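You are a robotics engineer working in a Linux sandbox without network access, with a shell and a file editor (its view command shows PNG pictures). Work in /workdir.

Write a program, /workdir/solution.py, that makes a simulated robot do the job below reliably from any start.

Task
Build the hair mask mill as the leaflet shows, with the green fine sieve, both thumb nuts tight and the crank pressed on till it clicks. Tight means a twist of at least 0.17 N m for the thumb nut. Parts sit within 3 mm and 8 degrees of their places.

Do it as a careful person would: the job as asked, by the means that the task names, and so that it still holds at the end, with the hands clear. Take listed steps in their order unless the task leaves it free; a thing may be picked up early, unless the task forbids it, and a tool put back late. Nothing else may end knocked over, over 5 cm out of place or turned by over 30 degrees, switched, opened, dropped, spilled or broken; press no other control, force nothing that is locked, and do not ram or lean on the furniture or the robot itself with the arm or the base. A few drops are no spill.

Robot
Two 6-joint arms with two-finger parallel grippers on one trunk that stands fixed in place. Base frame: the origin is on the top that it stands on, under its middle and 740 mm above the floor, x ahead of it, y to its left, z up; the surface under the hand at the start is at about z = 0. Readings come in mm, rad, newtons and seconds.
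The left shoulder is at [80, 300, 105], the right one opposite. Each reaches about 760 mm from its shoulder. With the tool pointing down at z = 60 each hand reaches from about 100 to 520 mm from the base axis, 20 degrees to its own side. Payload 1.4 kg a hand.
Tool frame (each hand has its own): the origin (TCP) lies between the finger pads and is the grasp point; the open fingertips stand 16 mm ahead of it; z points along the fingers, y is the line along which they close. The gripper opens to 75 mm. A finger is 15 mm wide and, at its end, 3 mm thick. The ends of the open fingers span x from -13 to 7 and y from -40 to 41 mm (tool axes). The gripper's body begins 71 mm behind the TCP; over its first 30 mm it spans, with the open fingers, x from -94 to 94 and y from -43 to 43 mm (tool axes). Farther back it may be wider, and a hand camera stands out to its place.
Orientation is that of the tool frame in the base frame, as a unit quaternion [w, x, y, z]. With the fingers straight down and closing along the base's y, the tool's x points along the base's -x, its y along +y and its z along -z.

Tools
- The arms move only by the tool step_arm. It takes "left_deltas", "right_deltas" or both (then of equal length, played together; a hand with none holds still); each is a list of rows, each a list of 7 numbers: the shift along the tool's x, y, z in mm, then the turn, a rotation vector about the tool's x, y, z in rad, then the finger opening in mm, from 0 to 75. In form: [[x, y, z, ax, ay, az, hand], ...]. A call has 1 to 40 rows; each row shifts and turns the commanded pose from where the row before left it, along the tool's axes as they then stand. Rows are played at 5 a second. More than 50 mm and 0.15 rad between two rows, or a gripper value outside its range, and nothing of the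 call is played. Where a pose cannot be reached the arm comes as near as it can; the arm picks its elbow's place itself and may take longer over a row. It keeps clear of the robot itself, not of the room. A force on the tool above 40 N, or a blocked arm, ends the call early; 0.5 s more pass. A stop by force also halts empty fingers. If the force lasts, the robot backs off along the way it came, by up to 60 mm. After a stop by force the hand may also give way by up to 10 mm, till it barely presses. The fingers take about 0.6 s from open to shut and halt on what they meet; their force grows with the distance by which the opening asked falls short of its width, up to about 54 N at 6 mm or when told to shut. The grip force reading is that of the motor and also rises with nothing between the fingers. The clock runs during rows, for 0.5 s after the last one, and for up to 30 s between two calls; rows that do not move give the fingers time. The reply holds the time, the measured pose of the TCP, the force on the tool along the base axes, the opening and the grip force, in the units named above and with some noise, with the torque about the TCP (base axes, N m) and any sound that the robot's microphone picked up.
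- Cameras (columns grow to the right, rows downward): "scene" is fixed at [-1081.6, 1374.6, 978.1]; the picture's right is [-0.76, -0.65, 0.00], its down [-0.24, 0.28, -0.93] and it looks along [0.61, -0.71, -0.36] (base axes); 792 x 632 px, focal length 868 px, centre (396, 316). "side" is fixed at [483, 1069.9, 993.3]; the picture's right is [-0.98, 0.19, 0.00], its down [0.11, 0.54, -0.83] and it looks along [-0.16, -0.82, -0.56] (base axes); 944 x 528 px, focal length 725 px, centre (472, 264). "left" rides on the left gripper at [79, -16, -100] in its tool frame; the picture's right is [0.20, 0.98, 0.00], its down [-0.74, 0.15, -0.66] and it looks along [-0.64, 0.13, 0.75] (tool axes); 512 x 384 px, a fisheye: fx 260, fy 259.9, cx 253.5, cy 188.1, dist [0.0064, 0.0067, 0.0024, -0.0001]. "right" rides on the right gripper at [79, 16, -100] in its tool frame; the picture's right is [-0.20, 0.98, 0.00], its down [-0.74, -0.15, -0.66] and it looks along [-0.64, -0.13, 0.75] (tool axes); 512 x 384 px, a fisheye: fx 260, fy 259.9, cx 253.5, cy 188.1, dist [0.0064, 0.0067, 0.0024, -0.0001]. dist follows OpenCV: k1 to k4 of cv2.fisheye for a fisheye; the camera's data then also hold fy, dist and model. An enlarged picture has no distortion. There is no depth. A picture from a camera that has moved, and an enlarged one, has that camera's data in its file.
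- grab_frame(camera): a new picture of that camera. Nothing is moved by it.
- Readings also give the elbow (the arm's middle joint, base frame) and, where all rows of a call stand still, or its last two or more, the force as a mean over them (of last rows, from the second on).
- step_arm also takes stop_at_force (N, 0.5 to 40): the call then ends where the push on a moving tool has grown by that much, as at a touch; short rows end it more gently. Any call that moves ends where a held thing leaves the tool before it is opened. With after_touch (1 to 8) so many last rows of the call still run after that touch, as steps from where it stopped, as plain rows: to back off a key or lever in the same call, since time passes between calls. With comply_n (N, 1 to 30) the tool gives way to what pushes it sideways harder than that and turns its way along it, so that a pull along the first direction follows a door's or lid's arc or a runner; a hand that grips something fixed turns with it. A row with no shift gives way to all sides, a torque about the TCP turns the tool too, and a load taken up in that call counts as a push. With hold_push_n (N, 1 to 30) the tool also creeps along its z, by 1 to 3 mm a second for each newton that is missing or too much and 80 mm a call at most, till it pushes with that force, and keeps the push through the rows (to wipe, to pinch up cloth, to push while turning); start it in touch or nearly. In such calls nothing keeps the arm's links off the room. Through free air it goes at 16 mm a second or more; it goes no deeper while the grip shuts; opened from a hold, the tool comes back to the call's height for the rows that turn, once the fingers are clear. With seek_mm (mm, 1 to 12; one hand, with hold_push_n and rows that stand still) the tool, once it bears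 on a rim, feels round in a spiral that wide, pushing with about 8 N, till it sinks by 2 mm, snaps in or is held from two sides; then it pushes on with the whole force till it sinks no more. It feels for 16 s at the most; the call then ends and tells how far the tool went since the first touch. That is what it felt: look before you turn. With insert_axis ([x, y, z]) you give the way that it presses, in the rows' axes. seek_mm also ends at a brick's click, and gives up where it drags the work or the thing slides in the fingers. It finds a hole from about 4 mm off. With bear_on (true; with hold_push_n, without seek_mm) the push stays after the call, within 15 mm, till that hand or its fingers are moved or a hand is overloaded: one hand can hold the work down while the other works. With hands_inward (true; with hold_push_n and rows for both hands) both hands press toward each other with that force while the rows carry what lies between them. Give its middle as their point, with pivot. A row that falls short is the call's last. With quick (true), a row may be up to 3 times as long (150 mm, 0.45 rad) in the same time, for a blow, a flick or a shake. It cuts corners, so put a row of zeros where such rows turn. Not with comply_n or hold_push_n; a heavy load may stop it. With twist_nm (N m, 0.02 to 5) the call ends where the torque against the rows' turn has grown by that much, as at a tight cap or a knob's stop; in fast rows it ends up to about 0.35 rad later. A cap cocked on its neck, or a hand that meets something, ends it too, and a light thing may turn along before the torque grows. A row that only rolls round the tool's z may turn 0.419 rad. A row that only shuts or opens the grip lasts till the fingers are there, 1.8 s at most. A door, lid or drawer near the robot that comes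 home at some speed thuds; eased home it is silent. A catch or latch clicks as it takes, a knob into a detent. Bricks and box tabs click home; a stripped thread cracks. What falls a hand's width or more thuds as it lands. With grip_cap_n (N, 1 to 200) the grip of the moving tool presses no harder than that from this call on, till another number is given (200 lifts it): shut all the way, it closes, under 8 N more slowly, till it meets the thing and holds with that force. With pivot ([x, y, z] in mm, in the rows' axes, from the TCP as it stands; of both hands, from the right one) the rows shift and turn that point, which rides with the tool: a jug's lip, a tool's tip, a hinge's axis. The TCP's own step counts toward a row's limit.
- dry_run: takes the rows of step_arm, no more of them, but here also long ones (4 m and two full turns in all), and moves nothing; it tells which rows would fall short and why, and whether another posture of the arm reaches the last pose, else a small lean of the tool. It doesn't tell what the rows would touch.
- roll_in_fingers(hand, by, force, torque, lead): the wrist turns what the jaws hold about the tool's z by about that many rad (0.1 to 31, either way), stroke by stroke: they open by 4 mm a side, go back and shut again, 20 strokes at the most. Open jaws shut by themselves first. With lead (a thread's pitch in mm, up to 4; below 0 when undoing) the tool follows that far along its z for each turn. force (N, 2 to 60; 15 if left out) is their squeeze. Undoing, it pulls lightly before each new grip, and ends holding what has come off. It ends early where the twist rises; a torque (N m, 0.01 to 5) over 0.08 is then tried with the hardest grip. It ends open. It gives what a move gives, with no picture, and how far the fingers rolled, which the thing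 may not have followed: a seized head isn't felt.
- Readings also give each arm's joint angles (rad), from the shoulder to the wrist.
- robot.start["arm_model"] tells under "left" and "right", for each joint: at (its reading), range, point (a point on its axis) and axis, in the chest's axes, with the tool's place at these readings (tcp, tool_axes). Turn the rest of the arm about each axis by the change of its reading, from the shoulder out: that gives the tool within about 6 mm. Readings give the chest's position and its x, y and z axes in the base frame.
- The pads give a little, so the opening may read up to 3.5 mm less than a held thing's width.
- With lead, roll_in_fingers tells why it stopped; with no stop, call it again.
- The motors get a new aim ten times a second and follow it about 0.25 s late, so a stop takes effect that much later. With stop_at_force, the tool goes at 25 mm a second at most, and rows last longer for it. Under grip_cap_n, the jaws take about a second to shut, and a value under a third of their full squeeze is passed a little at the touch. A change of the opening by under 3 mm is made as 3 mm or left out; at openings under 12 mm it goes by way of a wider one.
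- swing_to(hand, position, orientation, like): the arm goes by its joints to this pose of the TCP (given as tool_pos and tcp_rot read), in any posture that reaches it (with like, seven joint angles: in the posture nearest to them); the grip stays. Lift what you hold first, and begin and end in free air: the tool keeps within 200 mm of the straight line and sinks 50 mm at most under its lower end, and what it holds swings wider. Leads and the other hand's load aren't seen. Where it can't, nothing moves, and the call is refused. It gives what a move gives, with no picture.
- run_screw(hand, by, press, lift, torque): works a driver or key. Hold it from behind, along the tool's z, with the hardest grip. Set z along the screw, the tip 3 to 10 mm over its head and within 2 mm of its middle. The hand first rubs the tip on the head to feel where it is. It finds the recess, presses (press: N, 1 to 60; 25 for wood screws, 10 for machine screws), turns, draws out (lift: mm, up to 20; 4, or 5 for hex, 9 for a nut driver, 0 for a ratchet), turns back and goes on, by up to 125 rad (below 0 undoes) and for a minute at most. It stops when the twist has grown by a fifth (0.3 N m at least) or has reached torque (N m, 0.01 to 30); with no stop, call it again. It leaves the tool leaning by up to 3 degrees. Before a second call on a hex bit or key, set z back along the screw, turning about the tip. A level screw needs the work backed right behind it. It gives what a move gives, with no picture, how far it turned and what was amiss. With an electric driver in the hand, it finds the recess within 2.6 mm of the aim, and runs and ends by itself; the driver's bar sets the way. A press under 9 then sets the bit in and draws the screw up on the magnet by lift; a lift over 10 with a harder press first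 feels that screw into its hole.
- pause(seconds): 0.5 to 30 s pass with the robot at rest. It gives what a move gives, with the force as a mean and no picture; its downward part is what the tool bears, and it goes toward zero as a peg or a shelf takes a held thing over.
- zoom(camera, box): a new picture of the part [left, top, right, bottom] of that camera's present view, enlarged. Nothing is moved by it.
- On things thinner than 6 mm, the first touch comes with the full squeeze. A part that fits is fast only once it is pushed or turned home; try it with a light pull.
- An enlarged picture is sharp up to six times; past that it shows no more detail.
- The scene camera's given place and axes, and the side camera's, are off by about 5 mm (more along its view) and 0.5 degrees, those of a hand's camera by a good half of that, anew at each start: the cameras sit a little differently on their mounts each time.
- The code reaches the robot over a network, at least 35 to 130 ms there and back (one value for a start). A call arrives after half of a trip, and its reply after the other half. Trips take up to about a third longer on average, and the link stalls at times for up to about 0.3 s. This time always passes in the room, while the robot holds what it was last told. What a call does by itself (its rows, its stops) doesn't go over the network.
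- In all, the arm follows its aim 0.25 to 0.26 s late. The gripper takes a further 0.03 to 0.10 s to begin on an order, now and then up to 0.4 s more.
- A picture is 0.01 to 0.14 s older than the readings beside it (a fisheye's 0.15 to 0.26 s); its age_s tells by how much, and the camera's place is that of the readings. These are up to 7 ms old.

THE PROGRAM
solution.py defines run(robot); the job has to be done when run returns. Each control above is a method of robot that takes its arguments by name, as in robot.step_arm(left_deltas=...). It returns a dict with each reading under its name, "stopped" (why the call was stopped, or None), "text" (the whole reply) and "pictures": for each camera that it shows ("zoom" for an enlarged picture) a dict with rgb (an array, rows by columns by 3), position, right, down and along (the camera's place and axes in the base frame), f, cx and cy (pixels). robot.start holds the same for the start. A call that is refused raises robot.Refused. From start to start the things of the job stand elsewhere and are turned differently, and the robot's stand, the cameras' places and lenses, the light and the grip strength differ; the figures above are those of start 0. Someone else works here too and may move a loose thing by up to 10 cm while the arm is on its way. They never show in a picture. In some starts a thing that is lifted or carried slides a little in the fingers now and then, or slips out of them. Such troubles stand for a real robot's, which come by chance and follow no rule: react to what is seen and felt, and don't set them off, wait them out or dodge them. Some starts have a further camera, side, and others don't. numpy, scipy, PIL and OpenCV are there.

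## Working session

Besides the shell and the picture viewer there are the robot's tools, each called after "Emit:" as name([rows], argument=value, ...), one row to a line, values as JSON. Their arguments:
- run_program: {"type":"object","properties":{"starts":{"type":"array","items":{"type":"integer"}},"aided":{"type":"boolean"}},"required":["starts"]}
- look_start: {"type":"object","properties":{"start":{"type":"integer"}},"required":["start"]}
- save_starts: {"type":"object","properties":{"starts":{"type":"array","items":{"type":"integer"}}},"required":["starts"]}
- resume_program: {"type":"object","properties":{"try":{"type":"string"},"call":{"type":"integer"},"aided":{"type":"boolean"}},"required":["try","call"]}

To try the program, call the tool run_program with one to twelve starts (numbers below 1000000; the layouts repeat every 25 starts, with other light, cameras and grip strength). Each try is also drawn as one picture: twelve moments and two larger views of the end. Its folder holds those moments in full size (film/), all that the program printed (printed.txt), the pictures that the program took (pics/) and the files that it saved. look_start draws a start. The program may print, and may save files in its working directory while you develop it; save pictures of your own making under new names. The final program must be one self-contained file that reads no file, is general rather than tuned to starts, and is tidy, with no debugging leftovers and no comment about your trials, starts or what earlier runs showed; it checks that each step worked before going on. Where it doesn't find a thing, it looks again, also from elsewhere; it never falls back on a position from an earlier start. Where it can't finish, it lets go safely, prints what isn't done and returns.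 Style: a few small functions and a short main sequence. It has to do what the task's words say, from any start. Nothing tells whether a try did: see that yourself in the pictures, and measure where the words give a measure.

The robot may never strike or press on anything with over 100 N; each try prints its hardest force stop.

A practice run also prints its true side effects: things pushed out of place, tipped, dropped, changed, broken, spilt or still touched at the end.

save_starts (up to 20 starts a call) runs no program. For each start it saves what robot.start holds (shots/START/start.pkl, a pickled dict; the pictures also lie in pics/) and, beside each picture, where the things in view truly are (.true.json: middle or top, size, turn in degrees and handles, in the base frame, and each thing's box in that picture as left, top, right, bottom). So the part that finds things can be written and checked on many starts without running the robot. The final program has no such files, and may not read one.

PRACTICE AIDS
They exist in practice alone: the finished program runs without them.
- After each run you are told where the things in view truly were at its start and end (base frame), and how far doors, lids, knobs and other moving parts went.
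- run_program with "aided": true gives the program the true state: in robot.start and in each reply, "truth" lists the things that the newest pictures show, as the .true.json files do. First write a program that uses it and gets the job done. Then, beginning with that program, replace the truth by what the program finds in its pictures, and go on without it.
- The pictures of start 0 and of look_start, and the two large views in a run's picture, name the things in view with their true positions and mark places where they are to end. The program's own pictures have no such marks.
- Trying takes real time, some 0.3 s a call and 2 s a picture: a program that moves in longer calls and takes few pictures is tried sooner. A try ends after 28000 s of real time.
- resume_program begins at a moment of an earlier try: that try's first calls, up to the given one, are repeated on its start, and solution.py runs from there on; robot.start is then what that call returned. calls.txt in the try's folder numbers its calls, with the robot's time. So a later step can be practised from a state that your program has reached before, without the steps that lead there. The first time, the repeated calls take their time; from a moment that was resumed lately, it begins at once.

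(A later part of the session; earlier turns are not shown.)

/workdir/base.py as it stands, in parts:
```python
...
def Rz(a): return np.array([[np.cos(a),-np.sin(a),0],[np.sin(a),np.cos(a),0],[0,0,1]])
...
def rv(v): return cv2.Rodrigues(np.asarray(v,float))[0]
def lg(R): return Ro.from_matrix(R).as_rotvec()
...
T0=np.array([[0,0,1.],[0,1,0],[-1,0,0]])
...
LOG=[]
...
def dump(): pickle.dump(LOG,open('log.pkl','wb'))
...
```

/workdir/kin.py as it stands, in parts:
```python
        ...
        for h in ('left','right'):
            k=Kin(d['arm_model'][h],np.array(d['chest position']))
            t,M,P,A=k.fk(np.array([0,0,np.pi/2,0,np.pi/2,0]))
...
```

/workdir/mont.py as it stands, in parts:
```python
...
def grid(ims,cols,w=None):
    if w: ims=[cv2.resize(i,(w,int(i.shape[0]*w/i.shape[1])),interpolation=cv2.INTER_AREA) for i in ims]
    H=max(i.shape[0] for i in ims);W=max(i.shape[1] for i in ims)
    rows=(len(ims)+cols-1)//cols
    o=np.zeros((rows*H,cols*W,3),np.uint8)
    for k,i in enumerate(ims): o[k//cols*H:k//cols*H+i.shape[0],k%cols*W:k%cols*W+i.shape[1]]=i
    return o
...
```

View /workdir/pics/z0.png

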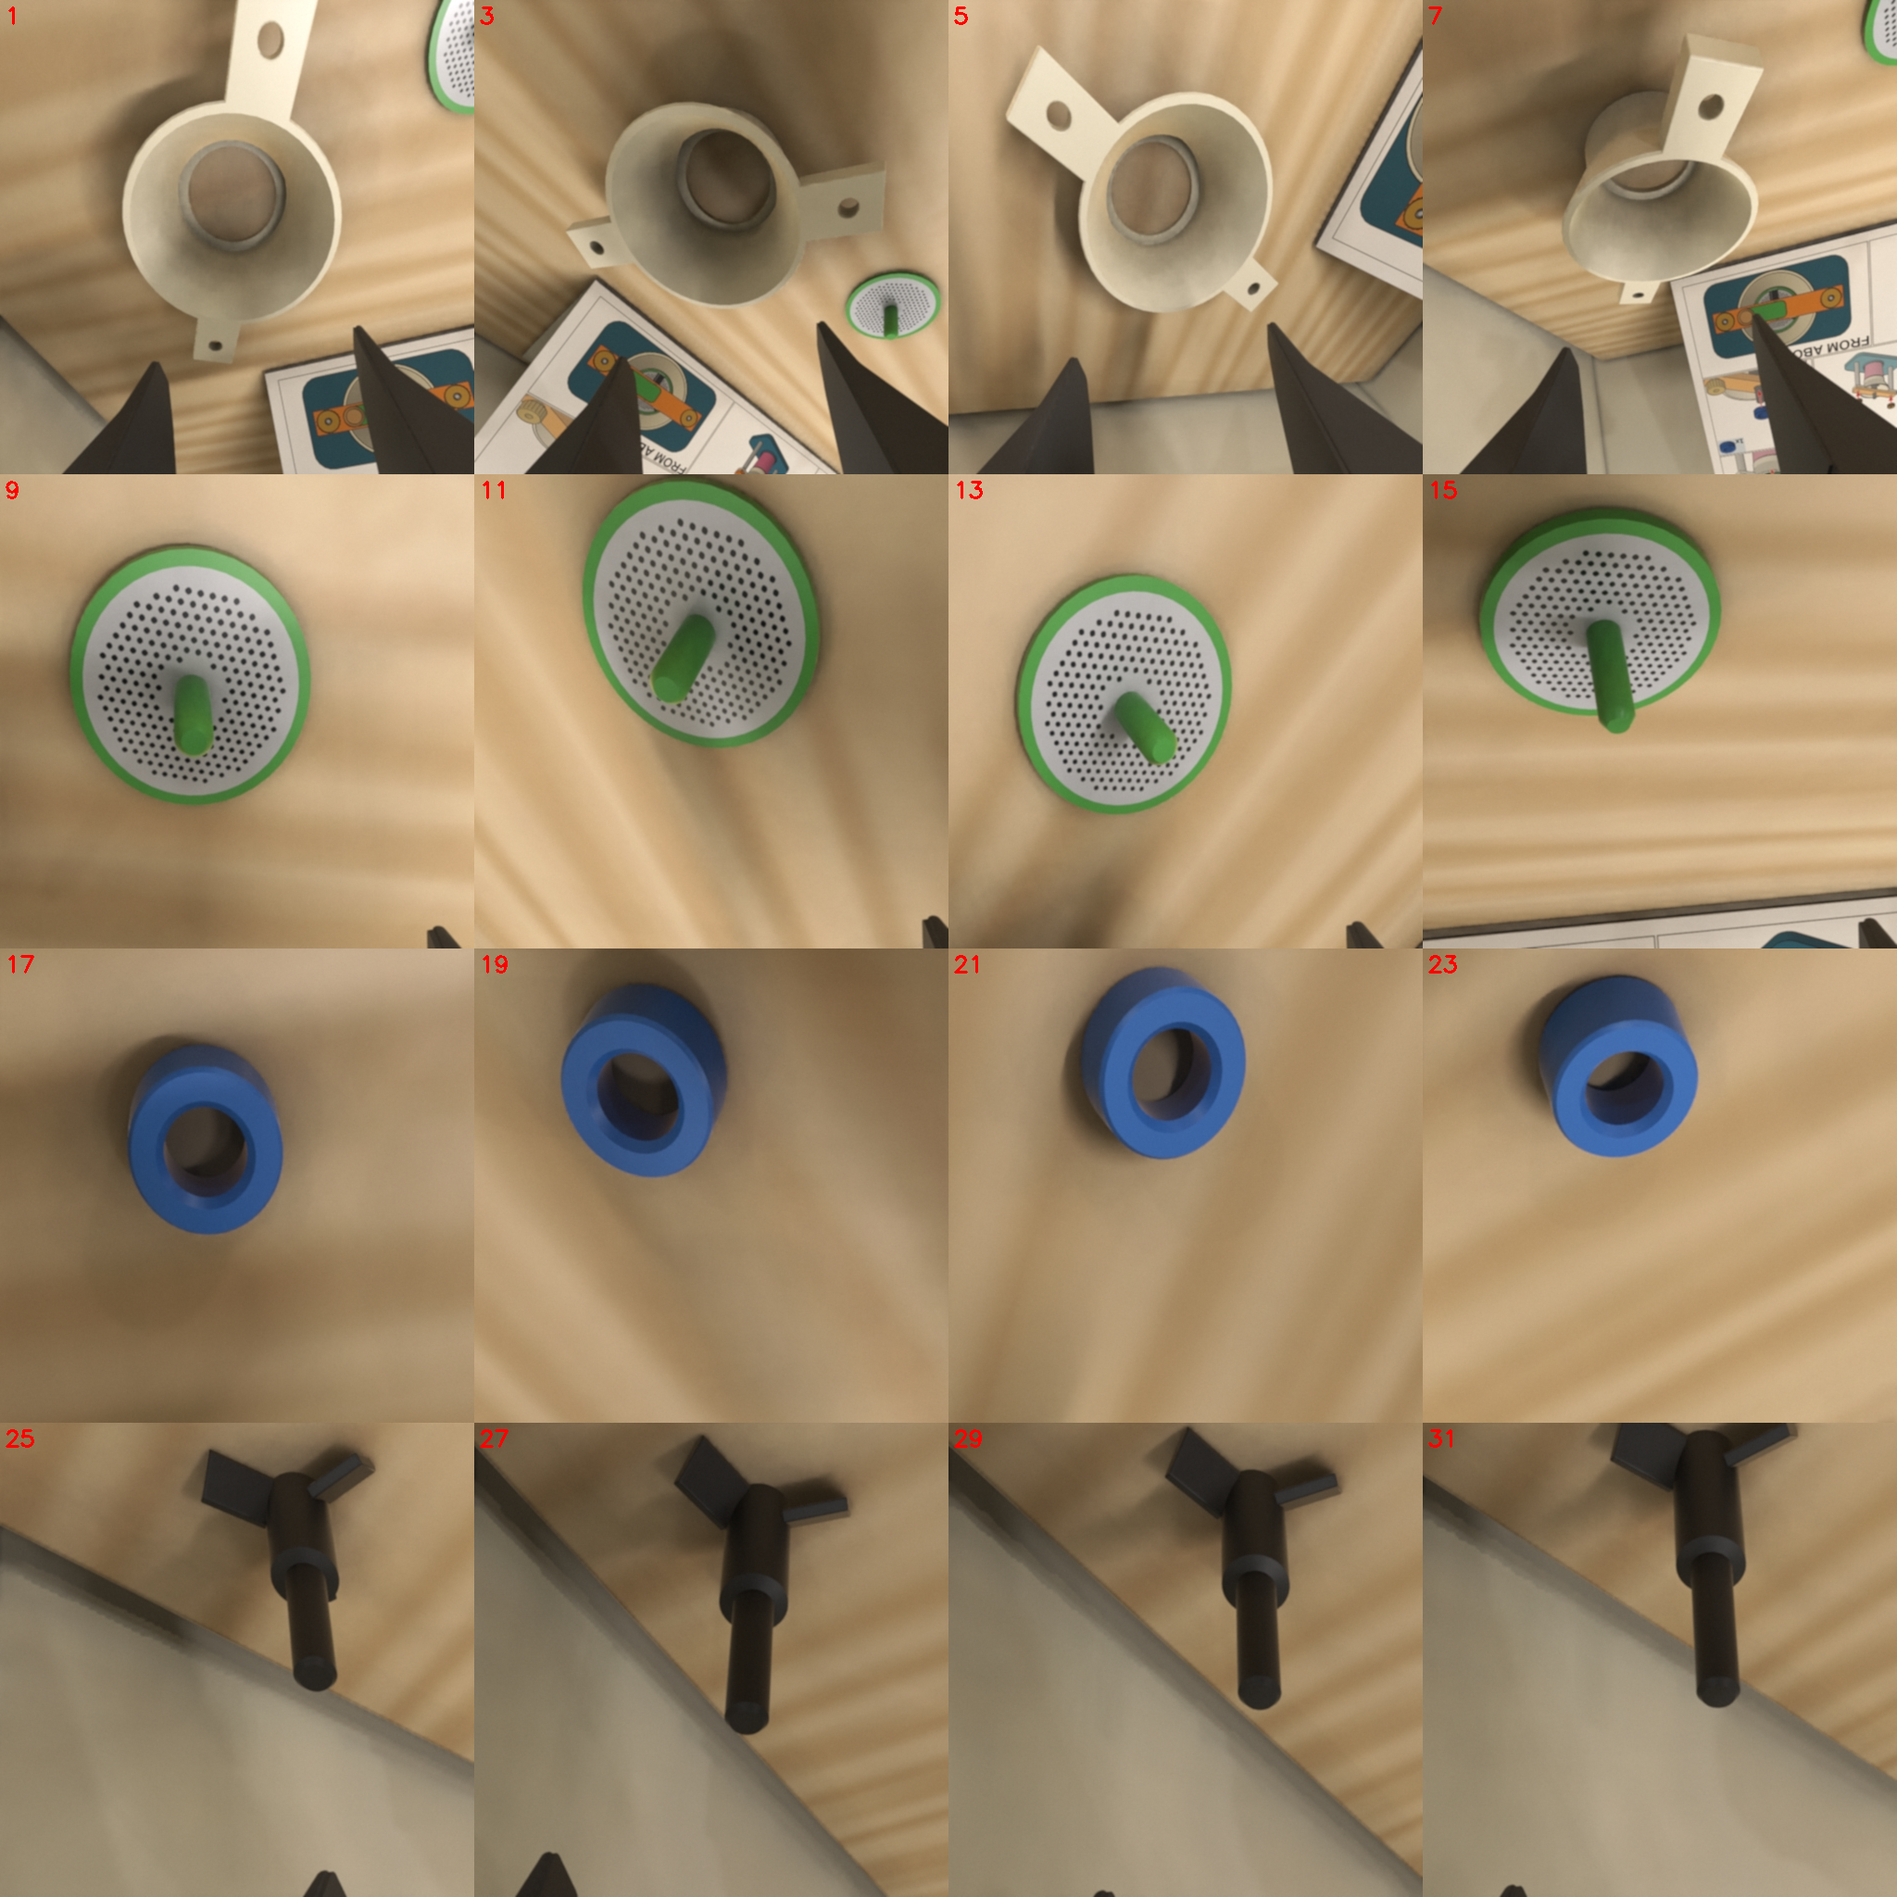

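View /workdir/pics/z1.png

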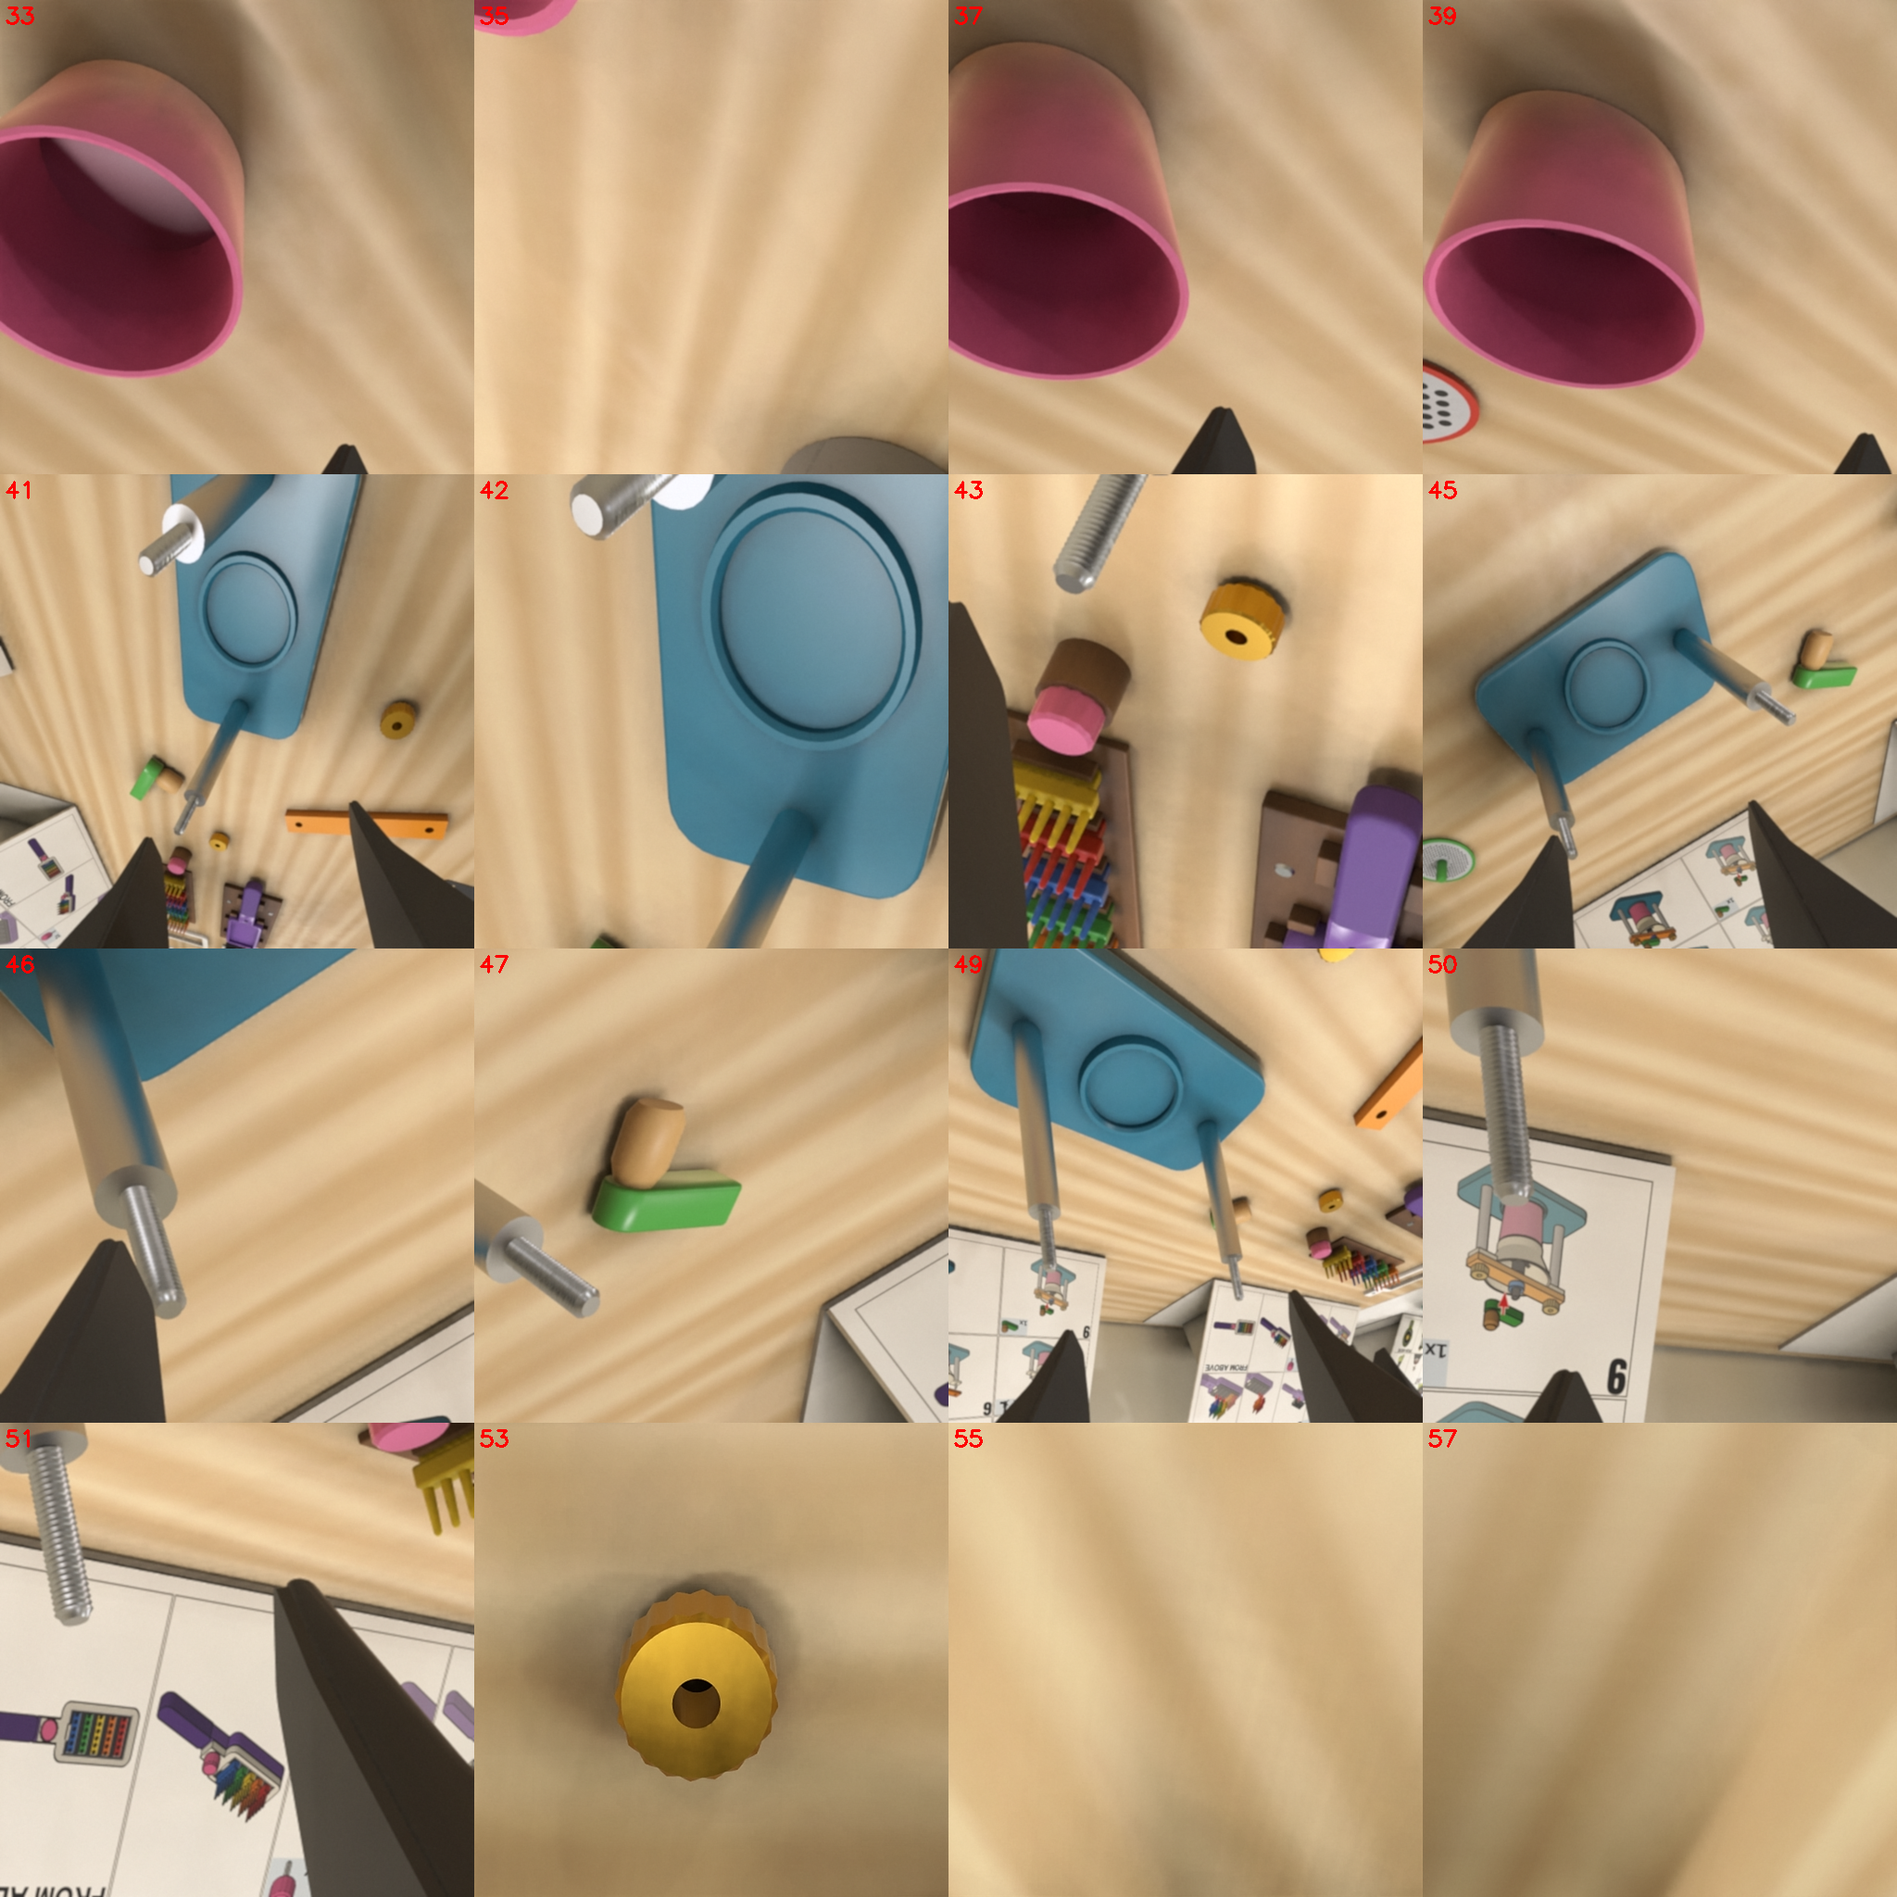

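View /workdir/pics/z2.png

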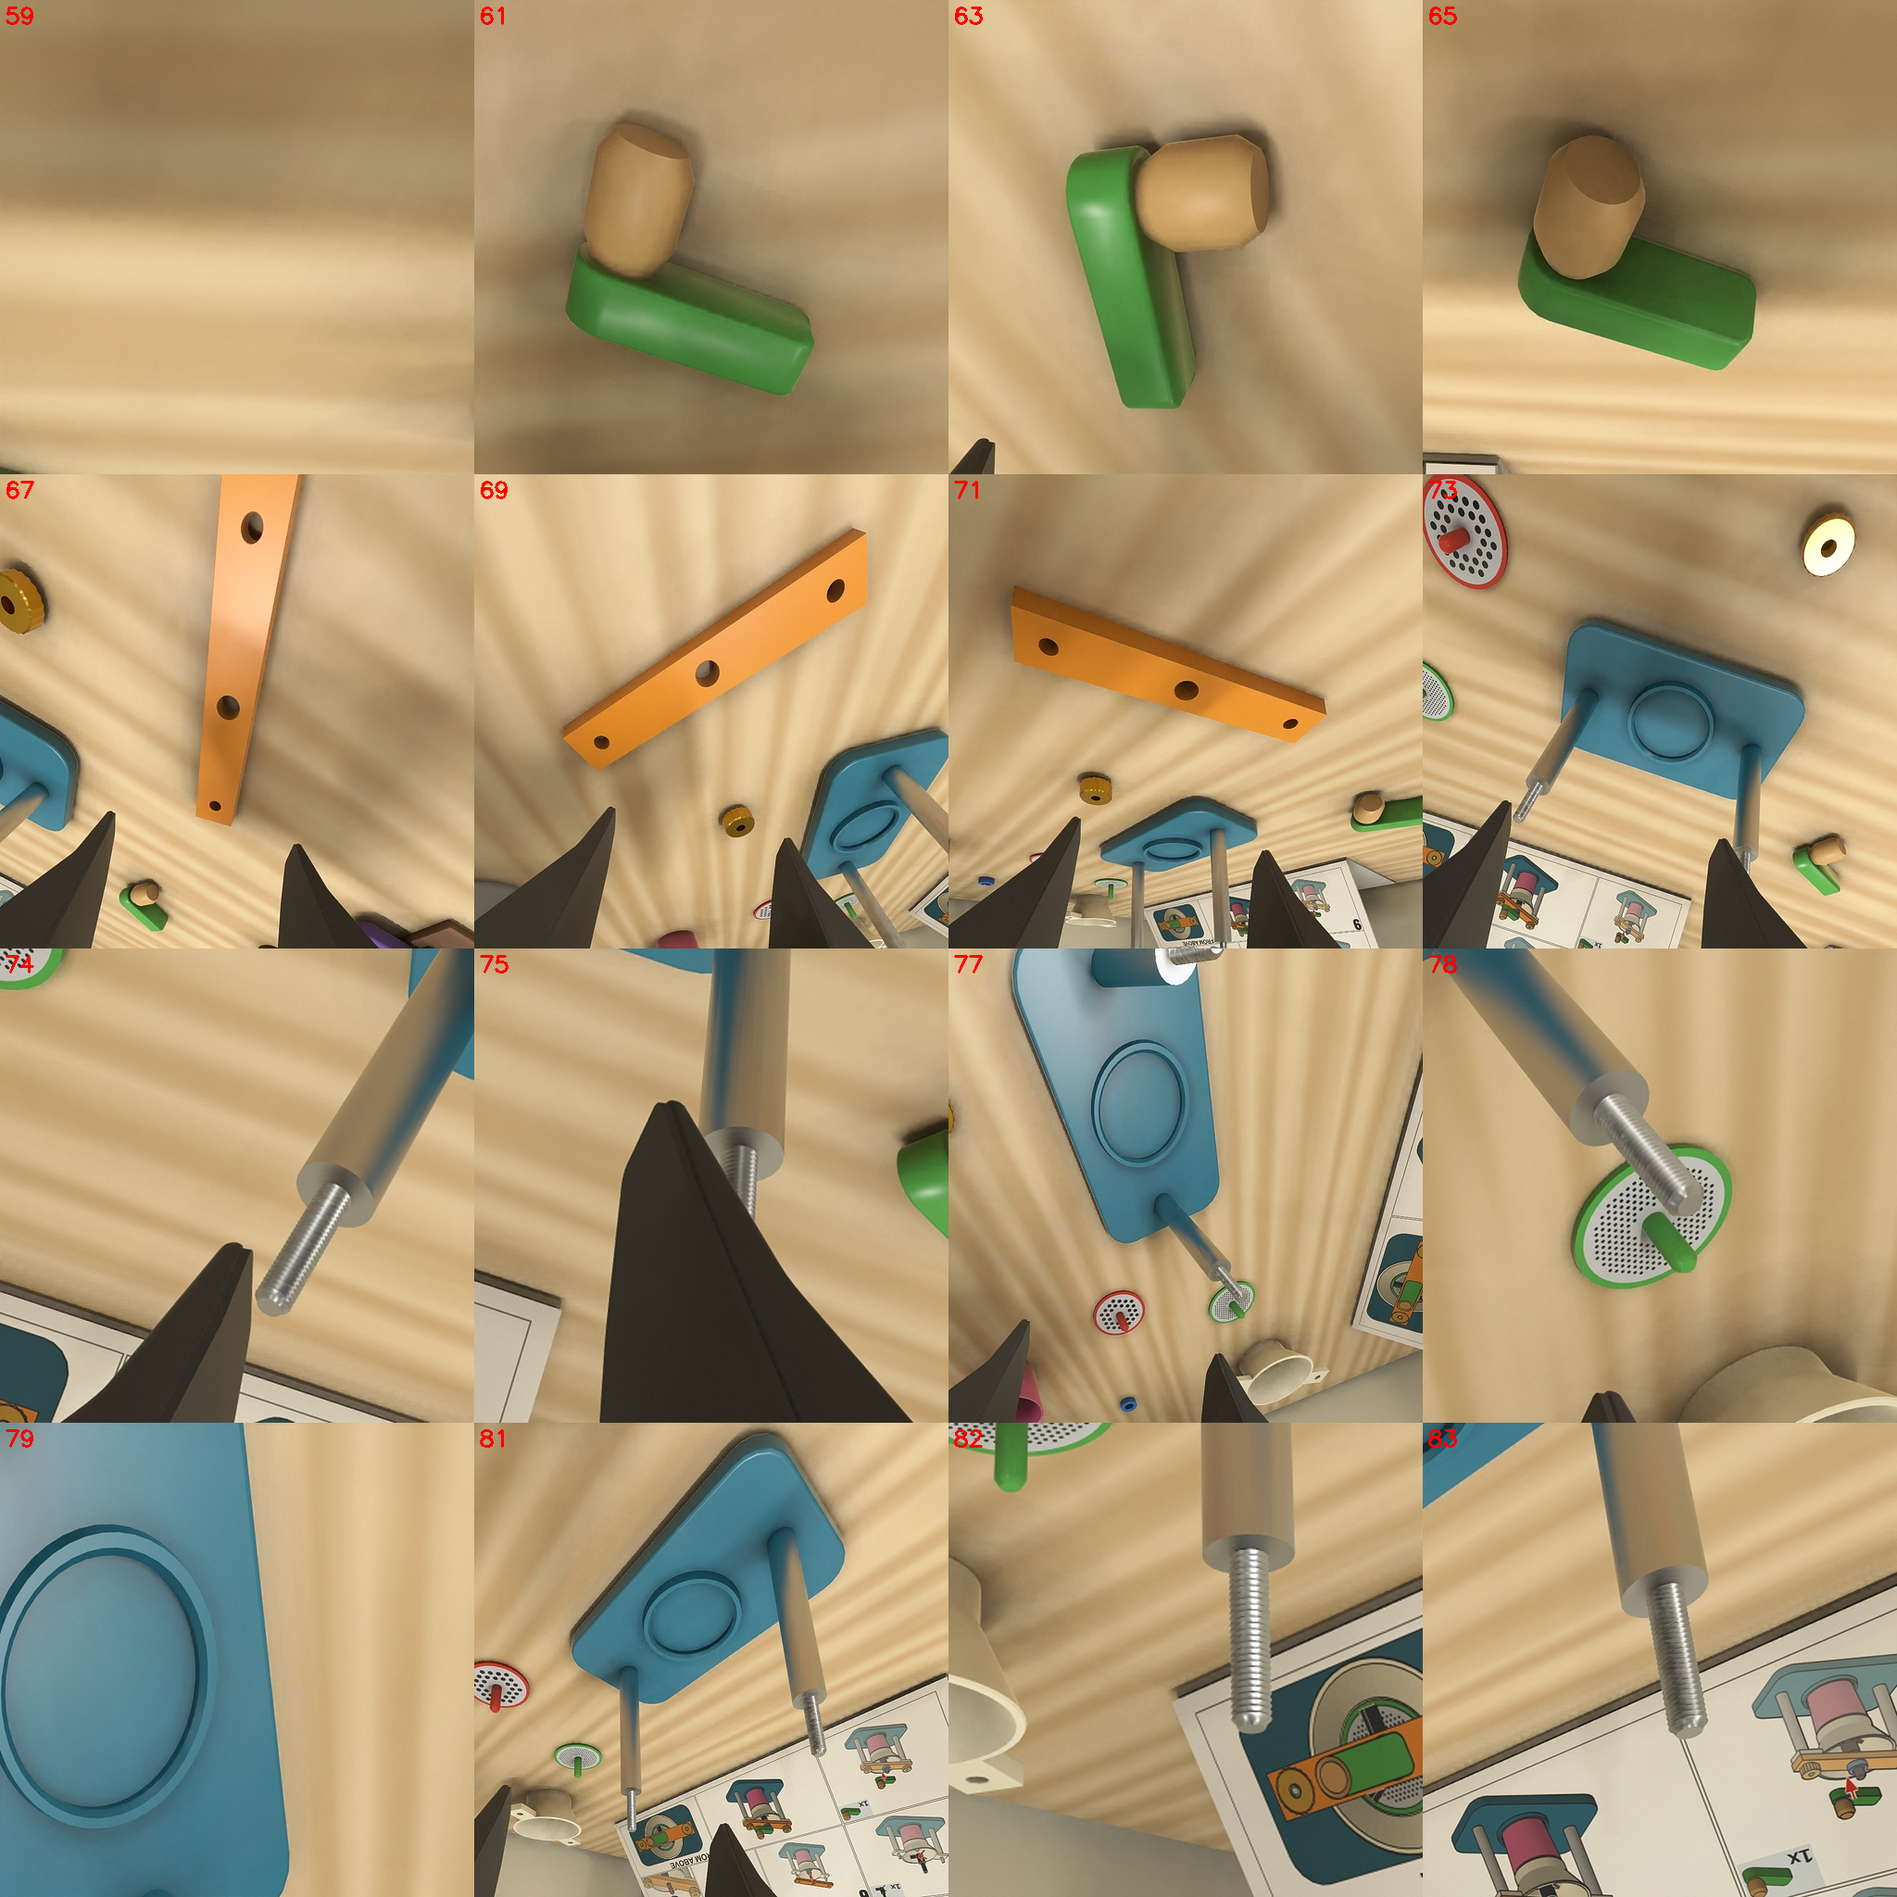

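```bash
cd /workdir
cat > vis.py <<'E'
import numpy as np, cv2
from base import rv, lg, Rz, Rx, Ry
def pose(R=np.eye(3),p=(0,0,0)):
    T=np.eye(4);T[:3,:3]=R;T[:3,3]=p;return T
def inv(T): return pose(T[:3,:3].T,-T[:3,:3].T@T[:3,3])
def app(T,X): return np.asarray(X,float)@T[:3,:3].T+T[:3,3]
def unit(v): return v/(np.linalg.norm(v,axis=-1,keepdims=True)+1e-12)
def twist(x): return pose(rv(x[3:]),x[:3])
def untwist(T): return np.r_[T[:3,3],lg(T[:3,:3])]

class Solid:
    """A profile of (r, z) corners swept round a core rectangle (or a point)."""
    def __init__(s,profile,at=(0,0,0),core=(0,0),R=np.eye(3),hole=False,counts=None):
        s.prof=np.array(profile,float);s.core=np.array(core,float);s.T=pose(R,at);s.hole=hole
        s.z0=s.prof[:,1].min()
        s.grid=np.zeros((int(np.ptp(s.prof[:,1])*10)+3,int(s.prof[:,0].max()*10)+3),np.uint8)
        cv2.fillPoly(s.grid,[np.round((s.prof-[0,s.z0])*10+[0,1]).astype(np.int32)],1)
        s.counts=counts
    def holds(s,X):
        X=app(inv(s.T),X);r=np.linalg.norm(np.maximum(np.abs(X[...,:2])-s.core,0),axis=-1)
        i=np.clip((X[...,2]-s.z0)*10+1.5,0,len(s.grid)-1).astype(int);j=np.minimum(r*10+.5,s.grid.shape[1]-1).astype(int)
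        return s.grid[i,j]>0
    def edges(s):
        """rows: point, tangent, two face normals; crease flag"""
        if s.counts is None:
            s.counts=([int(np.ceil(c)) for c in s.core],np.ceil(np.linalg.norm(np.roll(s.prof,-1,0)-s.prof,axis=1)/2).astype(int),[int(np.clip(r*.8,1,16)) for r in s.prof[:,0]])
        side,seg,arc=s.counts;out=[];up=np.array([0,0,1.])
        d=np.roll(s.prof,-1,0)-s.prof;nrm=unit(d[:,::-1]*[1,-1])
        def ring(a):
            u=np.c_[np.cos(a),np.sin(a),0*a];return np.sign(u)*[*s.core,0],u
        def normal(k,u): return u*nrm[k,0]+up*nrm[k,1]
        for k,(r,z) in enumerate(s.prof):
            if r>0:
                n=4*arc[k];c,u=ring((np.arange(n)+.5)*2*np.pi/n)
                for ax in (0,1):
                    for sg in (1,-1):
                        t=np.zeros((side[ax],3));t[:,ax]=((np.arange(side[ax])+.5)/max(side[ax],1)*2-1)*s.core[ax];t[:,1-ax]=sg*s.core[1-ax]
                        c=np.r_[c,t];u=np.r_[u,np.tile(np.eye(3)[1-ax]*sg,(side[ax],1))]
                out.append(np.c_[c+u*r+up*z,np.cross(up,u),normal(k-1,u),normal(k,u),np.full(len(u),nrm[k-1]@nrm[k]<.9)])
            if abs(nrm[k,0])>.3 and r+d[k,0]+r>0:
                a=(np.arange(48)+.5)*np.pi/24;c,u=ring(a);u1,u2=ring(a-np.pi/48)[1],ring(a+np.pi/48)[1]
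                for t in (np.arange(seg[k])+.5)/seg[k]:
                    out.append(np.c_[c+u*(r+t*d[k,0])+up*(z+t*d[k,1]),unit(u*d[k,0]+up*d[k,1]),normal(k,u1),normal(k,u2),np.zeros(48)])
        E=np.concatenate(out);R=s.T[:3,:3];sg=-1 if s.hole else 1
        return np.c_[app(s.T,E[:,:3]),E[:,3:6]@R.T,sg*E[:,6:9]@R.T,sg*E[:,9:12]@R.T,E[:,12]]
class Shape:
    def __init__(s,*solids):
        s.solids=solids;s.E=np.concatenate([b.edges() for b in solids])
        s.lo,s.hi=s.E[:,:3].min(0)-.5,s.E[:,:3].max(0)+.5
    def holds(s,X):
        out=np.zeros(X.shape[:-1],bool);near=((X>s.lo)&(X<s.hi)).all(-1);Y=X[near];m=np.zeros(len(Y),bool)
        for b in s.solids: m=m&~b.holds(Y) if b.hole else m|b.holds(Y)
        out[near]=m;return out
STEPS=np.r_[.7,1.3,np.arange(2,20,1.),np.arange(20,150,2.)]
def visible(shape,T,others=()):
    """indices of edge points seen from a camera at the origin; T: shape in the camera's frame"""
    E=shape.E;v=unit(inv(T)[:3,3]-E[:,:3]);a,b=(v*E[:,6:9]).sum(1),(v*E[:,9:12]).sum(1)
    ix=np.flatnonzero((a*b<=0)|((E[:,12]>0)&(a>0)&(b>0)))
    ray=(E[ix,:3]+.3*unit(E[ix,6:9]+E[ix,9:12]))[:,None]+v[ix,None]*STEPS[:,None]
    hid=shape.holds(ray).any(1)
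    for o,To in others: hid|=o.holds(app(inv(To)@T,ray)).any(1)
    return ix[~hid]
def project(pic,X):
    r=np.hypot(X[...,0],X[...,1])+1e-9
    if 'dist' in pic:
        th=np.arctan2(r,X[...,2]);d=th*np.polyval(np.r_[pic['dist'][::-1],1],th*th)/r
    else: d=1/np.maximum(X[...,2],1e-3)
    return np.stack([pic['f']*X[...,0]*d+pic['cx'],pic.get('fy',pic['f'])*X[...,1]*d+pic['cy']],-1)-OFF
OFF=0.5
def rays(pic,u):
    x=(np.asarray(u,float)+OFF-[pic['cx'],pic['cy']])/[pic['f'],pic.get('fy',pic['f'])]
    if 'dist' not in pic: return unit(np.concatenate([x,np.ones_like(x[...,:1])],-1))
    rd=np.linalg.norm(x,axis=-1,keepdims=True)+1e-9;th=rd
    for _ in range(6): th=rd/np.polyval(np.r_[pic['dist'][::-1],1],th*th)
    return np.concatenate([x/rd*np.sin(th),np.cos(th)],-1)
def cam_read(pic): return pose(np.c_[pic['right'],pic['down'],pic['along']],pic['position'])
def prep(pic):
    if 'log' not in pic:
        im=cv2.GaussianBlur(pic['rgb'].astype(np.float32),(0,0),1.0);l=np.log(im+25);m=l.mean(2,keepdims=True)
        pic['log']=(m+2*(l-m)).astype(np.float32)
    return pic['log']
def sample(im,u): return cv2.remap(im,u[...,0].astype(np.float32),u[...,1].astype(np.float32),cv2.INTER_LINEAR,borderMode=cv2.BORDER_REPLICATE)
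def outline(pic,shape,T,ix):
    X=app(T,shape.E[ix,:3]);u=project(pic,X);t=project(pic,X+shape.E[ix,3:6]@T[:3,:3].T*.1)-u
    h,w=pic['rgb'].shape[:2];ok=(u[:,0]>3)&(u[:,0]<w-4)&(u[:,1]>3)&(u[:,1]<h-4)&(X[:,2]>10)
    return ix[ok],u[ok],unit(t[ok,::-1]*[1,-1])
def peaks(pic,u,n,L):
    """edge strength (0..1) and subpixel place along each normal"""
    s=np.arange(-L-2,L+3.);t=n[:,::-1]*[1,-1];im=prep(pic)
    P=[sample(im,u[:,None]+n[:,None]*s[:,None]+k*t[:,None]) for k in (-1.5,0,1.5)]
    c=(P[0]+P[1]+P[2])/3;g=np.linalg.norm(c[:,2:]-c[:,:-2],axis=2)/2;x=np.linalg.norm(P[2]-P[0],axis=2)[:,2:-2]/3
    a,b,c=g[:,:-2],g[:,1:-1],g[:,2:];top=(b>a)&(b>=c)&(x<.6*b)
    return np.where(top,b*b/(b*b+.05**2),0),s[2:-2]+np.where(top,.5*(a-c)/np.minimum(a-2*b+c,-1e-9),0)
def draw(pic,shape,T,others=(),im=None,col=(0,0,255),sc=1):
    im=cv2.resize(pic['rgb'][...,::-1],None,fx=sc,fy=sc) if im is None else im
    ix,u,n=outline(pic,shape,T,visible(shape,T,others))
    for p in u: cv2.circle(im,tuple(np.round(((p+.5)*sc-.5)*8).astype(int)),6,col,-1,cv2.LINE_AA,3)
    return im
def slide(pic,shape,T,reach,others=()):
    """turn the line of sight so that the outline lies best on the picture's edges"""
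    ix,u,n=outline(pic,shape,T,visible(shape,T,others));c=app(T,shape.E[ix,:3]).mean(0)
    px=pic['f']/np.linalg.norm(c);k=max(1,px/2.5);im=cv2.resize(prep(pic),None,fx=1/k,fy=1/k,interpolation=cv2.INTER_AREA)
    gx,gy=cv2.Sobel(im,-1,1,0,scale=1/8),cv2.Sobel(im,-1,0,1,scale=1/8)
    xx,yy,xy=(gx*gx).sum(2),(gy*gy).sum(2),(gx*gy).sum(2);den=xx+yy+.05**2
    F=cv2.GaussianBlur(np.dstack([(xx-yy)/den,2*xy/den]),(0,0),1.2);L=int(reach*px/k)+1
    F=np.pad(F,((L+2,L+2),(L+2,L+2),(0,0)));S=np.zeros((2*L+1,2*L+1),np.float32)
    for (x,y),w in zip(np.round((u+.5)/k-.5).astype(int)+2,np.c_[n[:,0]**2-n[:,1]**2,2*n[:,0]*n[:,1]].astype(np.float32)): S+=F[y:y+2*L+1,x:x+2*L+1]@w
    j,i=np.unravel_index(S.argmax(),S.shape);m=u.mean(0);a,b=rays(pic,m),rays(pic,m+np.array([i-L,j-L])*k)
    return pose(rv(np.cross(a,b)))@T,S.max()/len(u)
def fit(pics,shape,T,sig,others=(),reach=3.,prior=None,ret=False):
    """refine T (shape in camera); sig: prior sigmas of the twist in the shape's frame"""
    prior=T if prior is None else prior;W=np.diag(1/np.asarray(sig,float)**2)
    for span in (reach,reach/2,min(reach/3,.8),.5):
        vis=visible(shape,T,others);D=[]
        for pic in pics:
            ix,u,n=outline(pic,shape,T,vis)
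            if len(ix)<3: continue
            px=np.linalg.norm(project(pic,app(T,shape.E[ix,:3])+[.1,0,0])-u,axis=1)*10
            D.append((pic,ix,u,n,px,*peaks(pic,u,n,int(2*span*px.max())+3)))
        if not D: return T,0,W
        for it in range(5):
            H=W.copy();g=-W@untwist(inv(prior)@T);sc=[];keep=[]
            for pic,ix,u,n,px,G,at in D:
                X=shape.E[ix,:3];e=((project(pic,app(T,X))-u)*n).sum(1)
                J=np.stack([(((project(pic,app(T@twist(d*1e-3),X))-u)*n).sum(1)-e)*1e3 for d in np.eye(6)],1)
                sg=np.maximum(span*px*.6*.85**it,.9)[:,None];w=G*np.exp(-.5*((at-e[:,None])/sg)**2)
                k=w.argmax(1);i=np.arange(len(k));res=at[i,k]-e;c=w[i,k];sc.append(c)
                wt=c/(np.maximum(sg[:,0],.25*px)**2*4)
                H+=J.T@(J*wt[:,None]);g+=J.T@(wt*res);keep.append((pic,ix,u+n*at[i,k][:,None],n,c,px))
            T=T@twist(np.linalg.solve(H,g))
    return (T,np.concatenate(sc).mean(),H)+((keep,) if ret else ())
E
cat > geo.py <<'E'
from vis import *
def cyl(r,z0,z1,ri=0): return [(ri,z0),(r,z0),(r,z1),(ri,z1)]
DIM=dict(
stand=dict(a=80,b=46,c=14,h=12,ro=29,ri=26,rh=16,px=60,pr=7,ph=108,sr=3,top=140,ch=1.2),
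cup=dict(r0=25,r1=29,ri=27,h=58),
hopper=dict(r0=29.5,z1=18,r1=29.5,r2=45.5,ri=43,h=46,ex=72,ew=12,ez=38,px=60,hr=3.8,l0=23,l1=27,lz=3),
sieve=dict(r=26,ri=23,h=4,pr=3.5,top=26,ch=1.3),
paddle=dict(hr=8,hh=42,sr=4.5,top=72,ch=1.3),
bar=dict(a=73,b=12,h=10,px=60,hr=3.8,cr=5.3),
ring=dict(r=10.3,h=9,ri=5.3,rc=6.5,ch=.6),
nut=dict(r=11.2,h=14,ri=3.2),
crank=dict(x0=-10,x1=46,w=10,h=14,c0=4,c1=8,kx=36,kr=9,k0=14.5,k1=38,kc=3))
def solids(name,d):
    g=type('d',(),d)
    if name=='stand': return [dict(profile=cyl(g.c,0,g.h),core=(g.a-g.c,g.b-g.c)),dict(profile=cyl(g.ro,g.h,g.rh,g.ri))]+[dict(profile=[(0,g.h),(g.pr,g.h),(g.pr,g.ph),(g.sr,g.ph),(g.sr,g.top-g.ch),(g.sr-g.ch,g.top),(0,g.top)],at=(x,0,0)) for x in (-g.px,g.px)]
    if name=='cup': return [dict(profile=[(0,0),(g.r0,0),(g.r1,g.h),(g.ri,g.h),(g.r0-2,3),(0,3)])]
    if name=='hopper': return [dict(profile=[(g.l0,0),(g.r0,0),(g.r1,g.z1),(g.r2,g.h),(g.ri,g.h),(g.l1,g.z1),(g.l1,g.lz),(g.l0,g.lz)])]+[dict(profile=cyl(.3,g.ez,g.h),core=((g.ex-44)/2-.3,g.ew-.3),at=(s*(g.ex+44)/2,0,0)) for s in (1,-1)]+[dict(profile=cyl(g.hr,g.ez,g.h),at=(s*g.px,0,0),hole=True) for s in (1,-1)]
    if name=='sieve': return [dict(profile=cyl(g.r,0,g.h,g.ri)),dict(profile=[(0,0),(g.ri,0),(g.ri,g.h-.5),(g.pr,g.h-.5),(g.pr,g.top-g.ch),(g.pr-g.ch,g.top),(0,g.top)])]
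    if name=='paddle': return [dict(profile=[(0,0),(g.hr,0),(g.hr,g.hh),(g.sr,g.hh),(g.sr,g.top-g.ch),(g.sr-g.ch,g.top),(0,g.top)])]
    if name=='bar': return [dict(profile=cyl(.3,0,g.h),core=(g.a-.3,g.b-.3))]+[dict(profile=cyl(r,0,g.h),at=(x,0,0),hole=True) for x,r in ((-g.px,g.hr),(0,g.cr),(g.px,g.hr))]
    if name=='ring': return [dict(profile=[(g.ri,0),(g.r,0),(g.r,g.h-g.ch),(g.r-g.ch,g.h),(g.rc,g.h),(g.ri,g.h-g.rc+g.ri)])]
    if name=='nut': return [dict(profile=cyl(g.r,0,g.h,g.ri))]
    if name=='crank': return [dict(profile=cyl(g.c0,0,g.h),core=((g.x1-g.x0)/2-g.c0,g.w-g.c0),at=((g.x0+g.x1)/2,0,0)),dict(profile=[(0,g.k0),(g.kr-g.kc,g.k0),(g.kr,g.k0+g.kc),(g.kr,g.k1-g.kc),(g.kr-g.kc,g.k1),(0,g.k1)],at=(g.kx,0,0))]
def make(name,d=None,like=None):
    S=solids(name,d or DIM[name])
    return Shape(*[Solid(**k,counts=None if like is None else like.solids[i].counts) for i,k in enumerate(S)])
E
cat > t1.py <<'E'
from geo import *; from mont import grid; import pickle,time
L=pickle.load(open('runs/007_start1/log.pkl','rb'))
W={'mill hopper':('hopper',[411,-319,0],153),'fine sieve':('sieve',[380,-202,0],0),'spacer ring':('ring',[227,-294,0],0),'mill paddle':('paddle',[147,-426,0],0),'catch cup':('cup',[136,-164,0],0),'stand':('stand',[331,-2,0],-90),'bridge bar':('bar',[205,150,0],-160),'thumb nut':('nut',[344,241,0],0)}
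if __name__=='__main__':
  ims=[]
  for i in (1,7,15,23,29,39,45,49,53,69,73,81):
    l=L[i];n,p,y=W[l['tag']];S=make(n);pic=l['pic'];T0=inv(cam_read(pic))@pose(Rz(np.radians(y)),p)
    t=time.time();T,s=slide(pic,S,T0,25);T,sc,H=fit([pic],S,T,[10,10,10,.08,.08,.08],reach=6);T,sc,H=fit([pic],S,T,[10,10,10,.08,.08,.08])
    print(i,n,round(s,2),round(sc,2),np.round(untwist(inv(T0)@T)*[1,1,1,57,57,57],1),round(time.time()-t,2))
    ims.append(draw(pic,S,T))
  cv2.imwrite('pics/a.png',grid(ims,4))
E
python3 t1.py
```

```text
1 hopper 0.32 0.33 [ 9.8  7.6 -0.6  3.8 -4.8 -0.8] 0.13
7 hopper 0.31 0.33 [  9.4   4.8 -16.3   4.7  -4.7  -1.3] 0.13
15 sieve 0.51 0.47 [-10.8 -11.  -10.3  -2.3   5.3  -1.9] 0.06
23 ring 0.58 0.62 [-14.2   2.5 -10.2  -0.5   5.7   0.4] 0.04
29 paddle 0.38 0.53 [-17.6  31.2   0.8   3.8   4.7   1.8] 0.05
39 cup 0.11 0.65 [ 14.7 -23.7  -2.   -3.4   0.2  -3.3] 0.07
45 stand 0.49 0.5 [25.2 -7.5 -7.6 -4.3 -3.7 -1.3] 0.19
49 stand 0.25 0.51 [ 31.5  -0.2 -18.4  -3.6  -4.2  -0.4] 0.17
53 nut 0.74 0.57 [ 2.2 -1.2 -6.2  0.8  1.2 -0. ] 0.03
69 bar 0.37 0.89 [-1.  -8.7  0.9 -1.2 -1.5  1.4] 0.07
73 stand 0.6 0.54 [-11.6  -0.7   1.2  -2.2   0.6   2.4] 0.17
81 stand 0.44 0.56 [-9.  -1.9 -2.2 -2.7 -0.1  1.4] 0.17
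```

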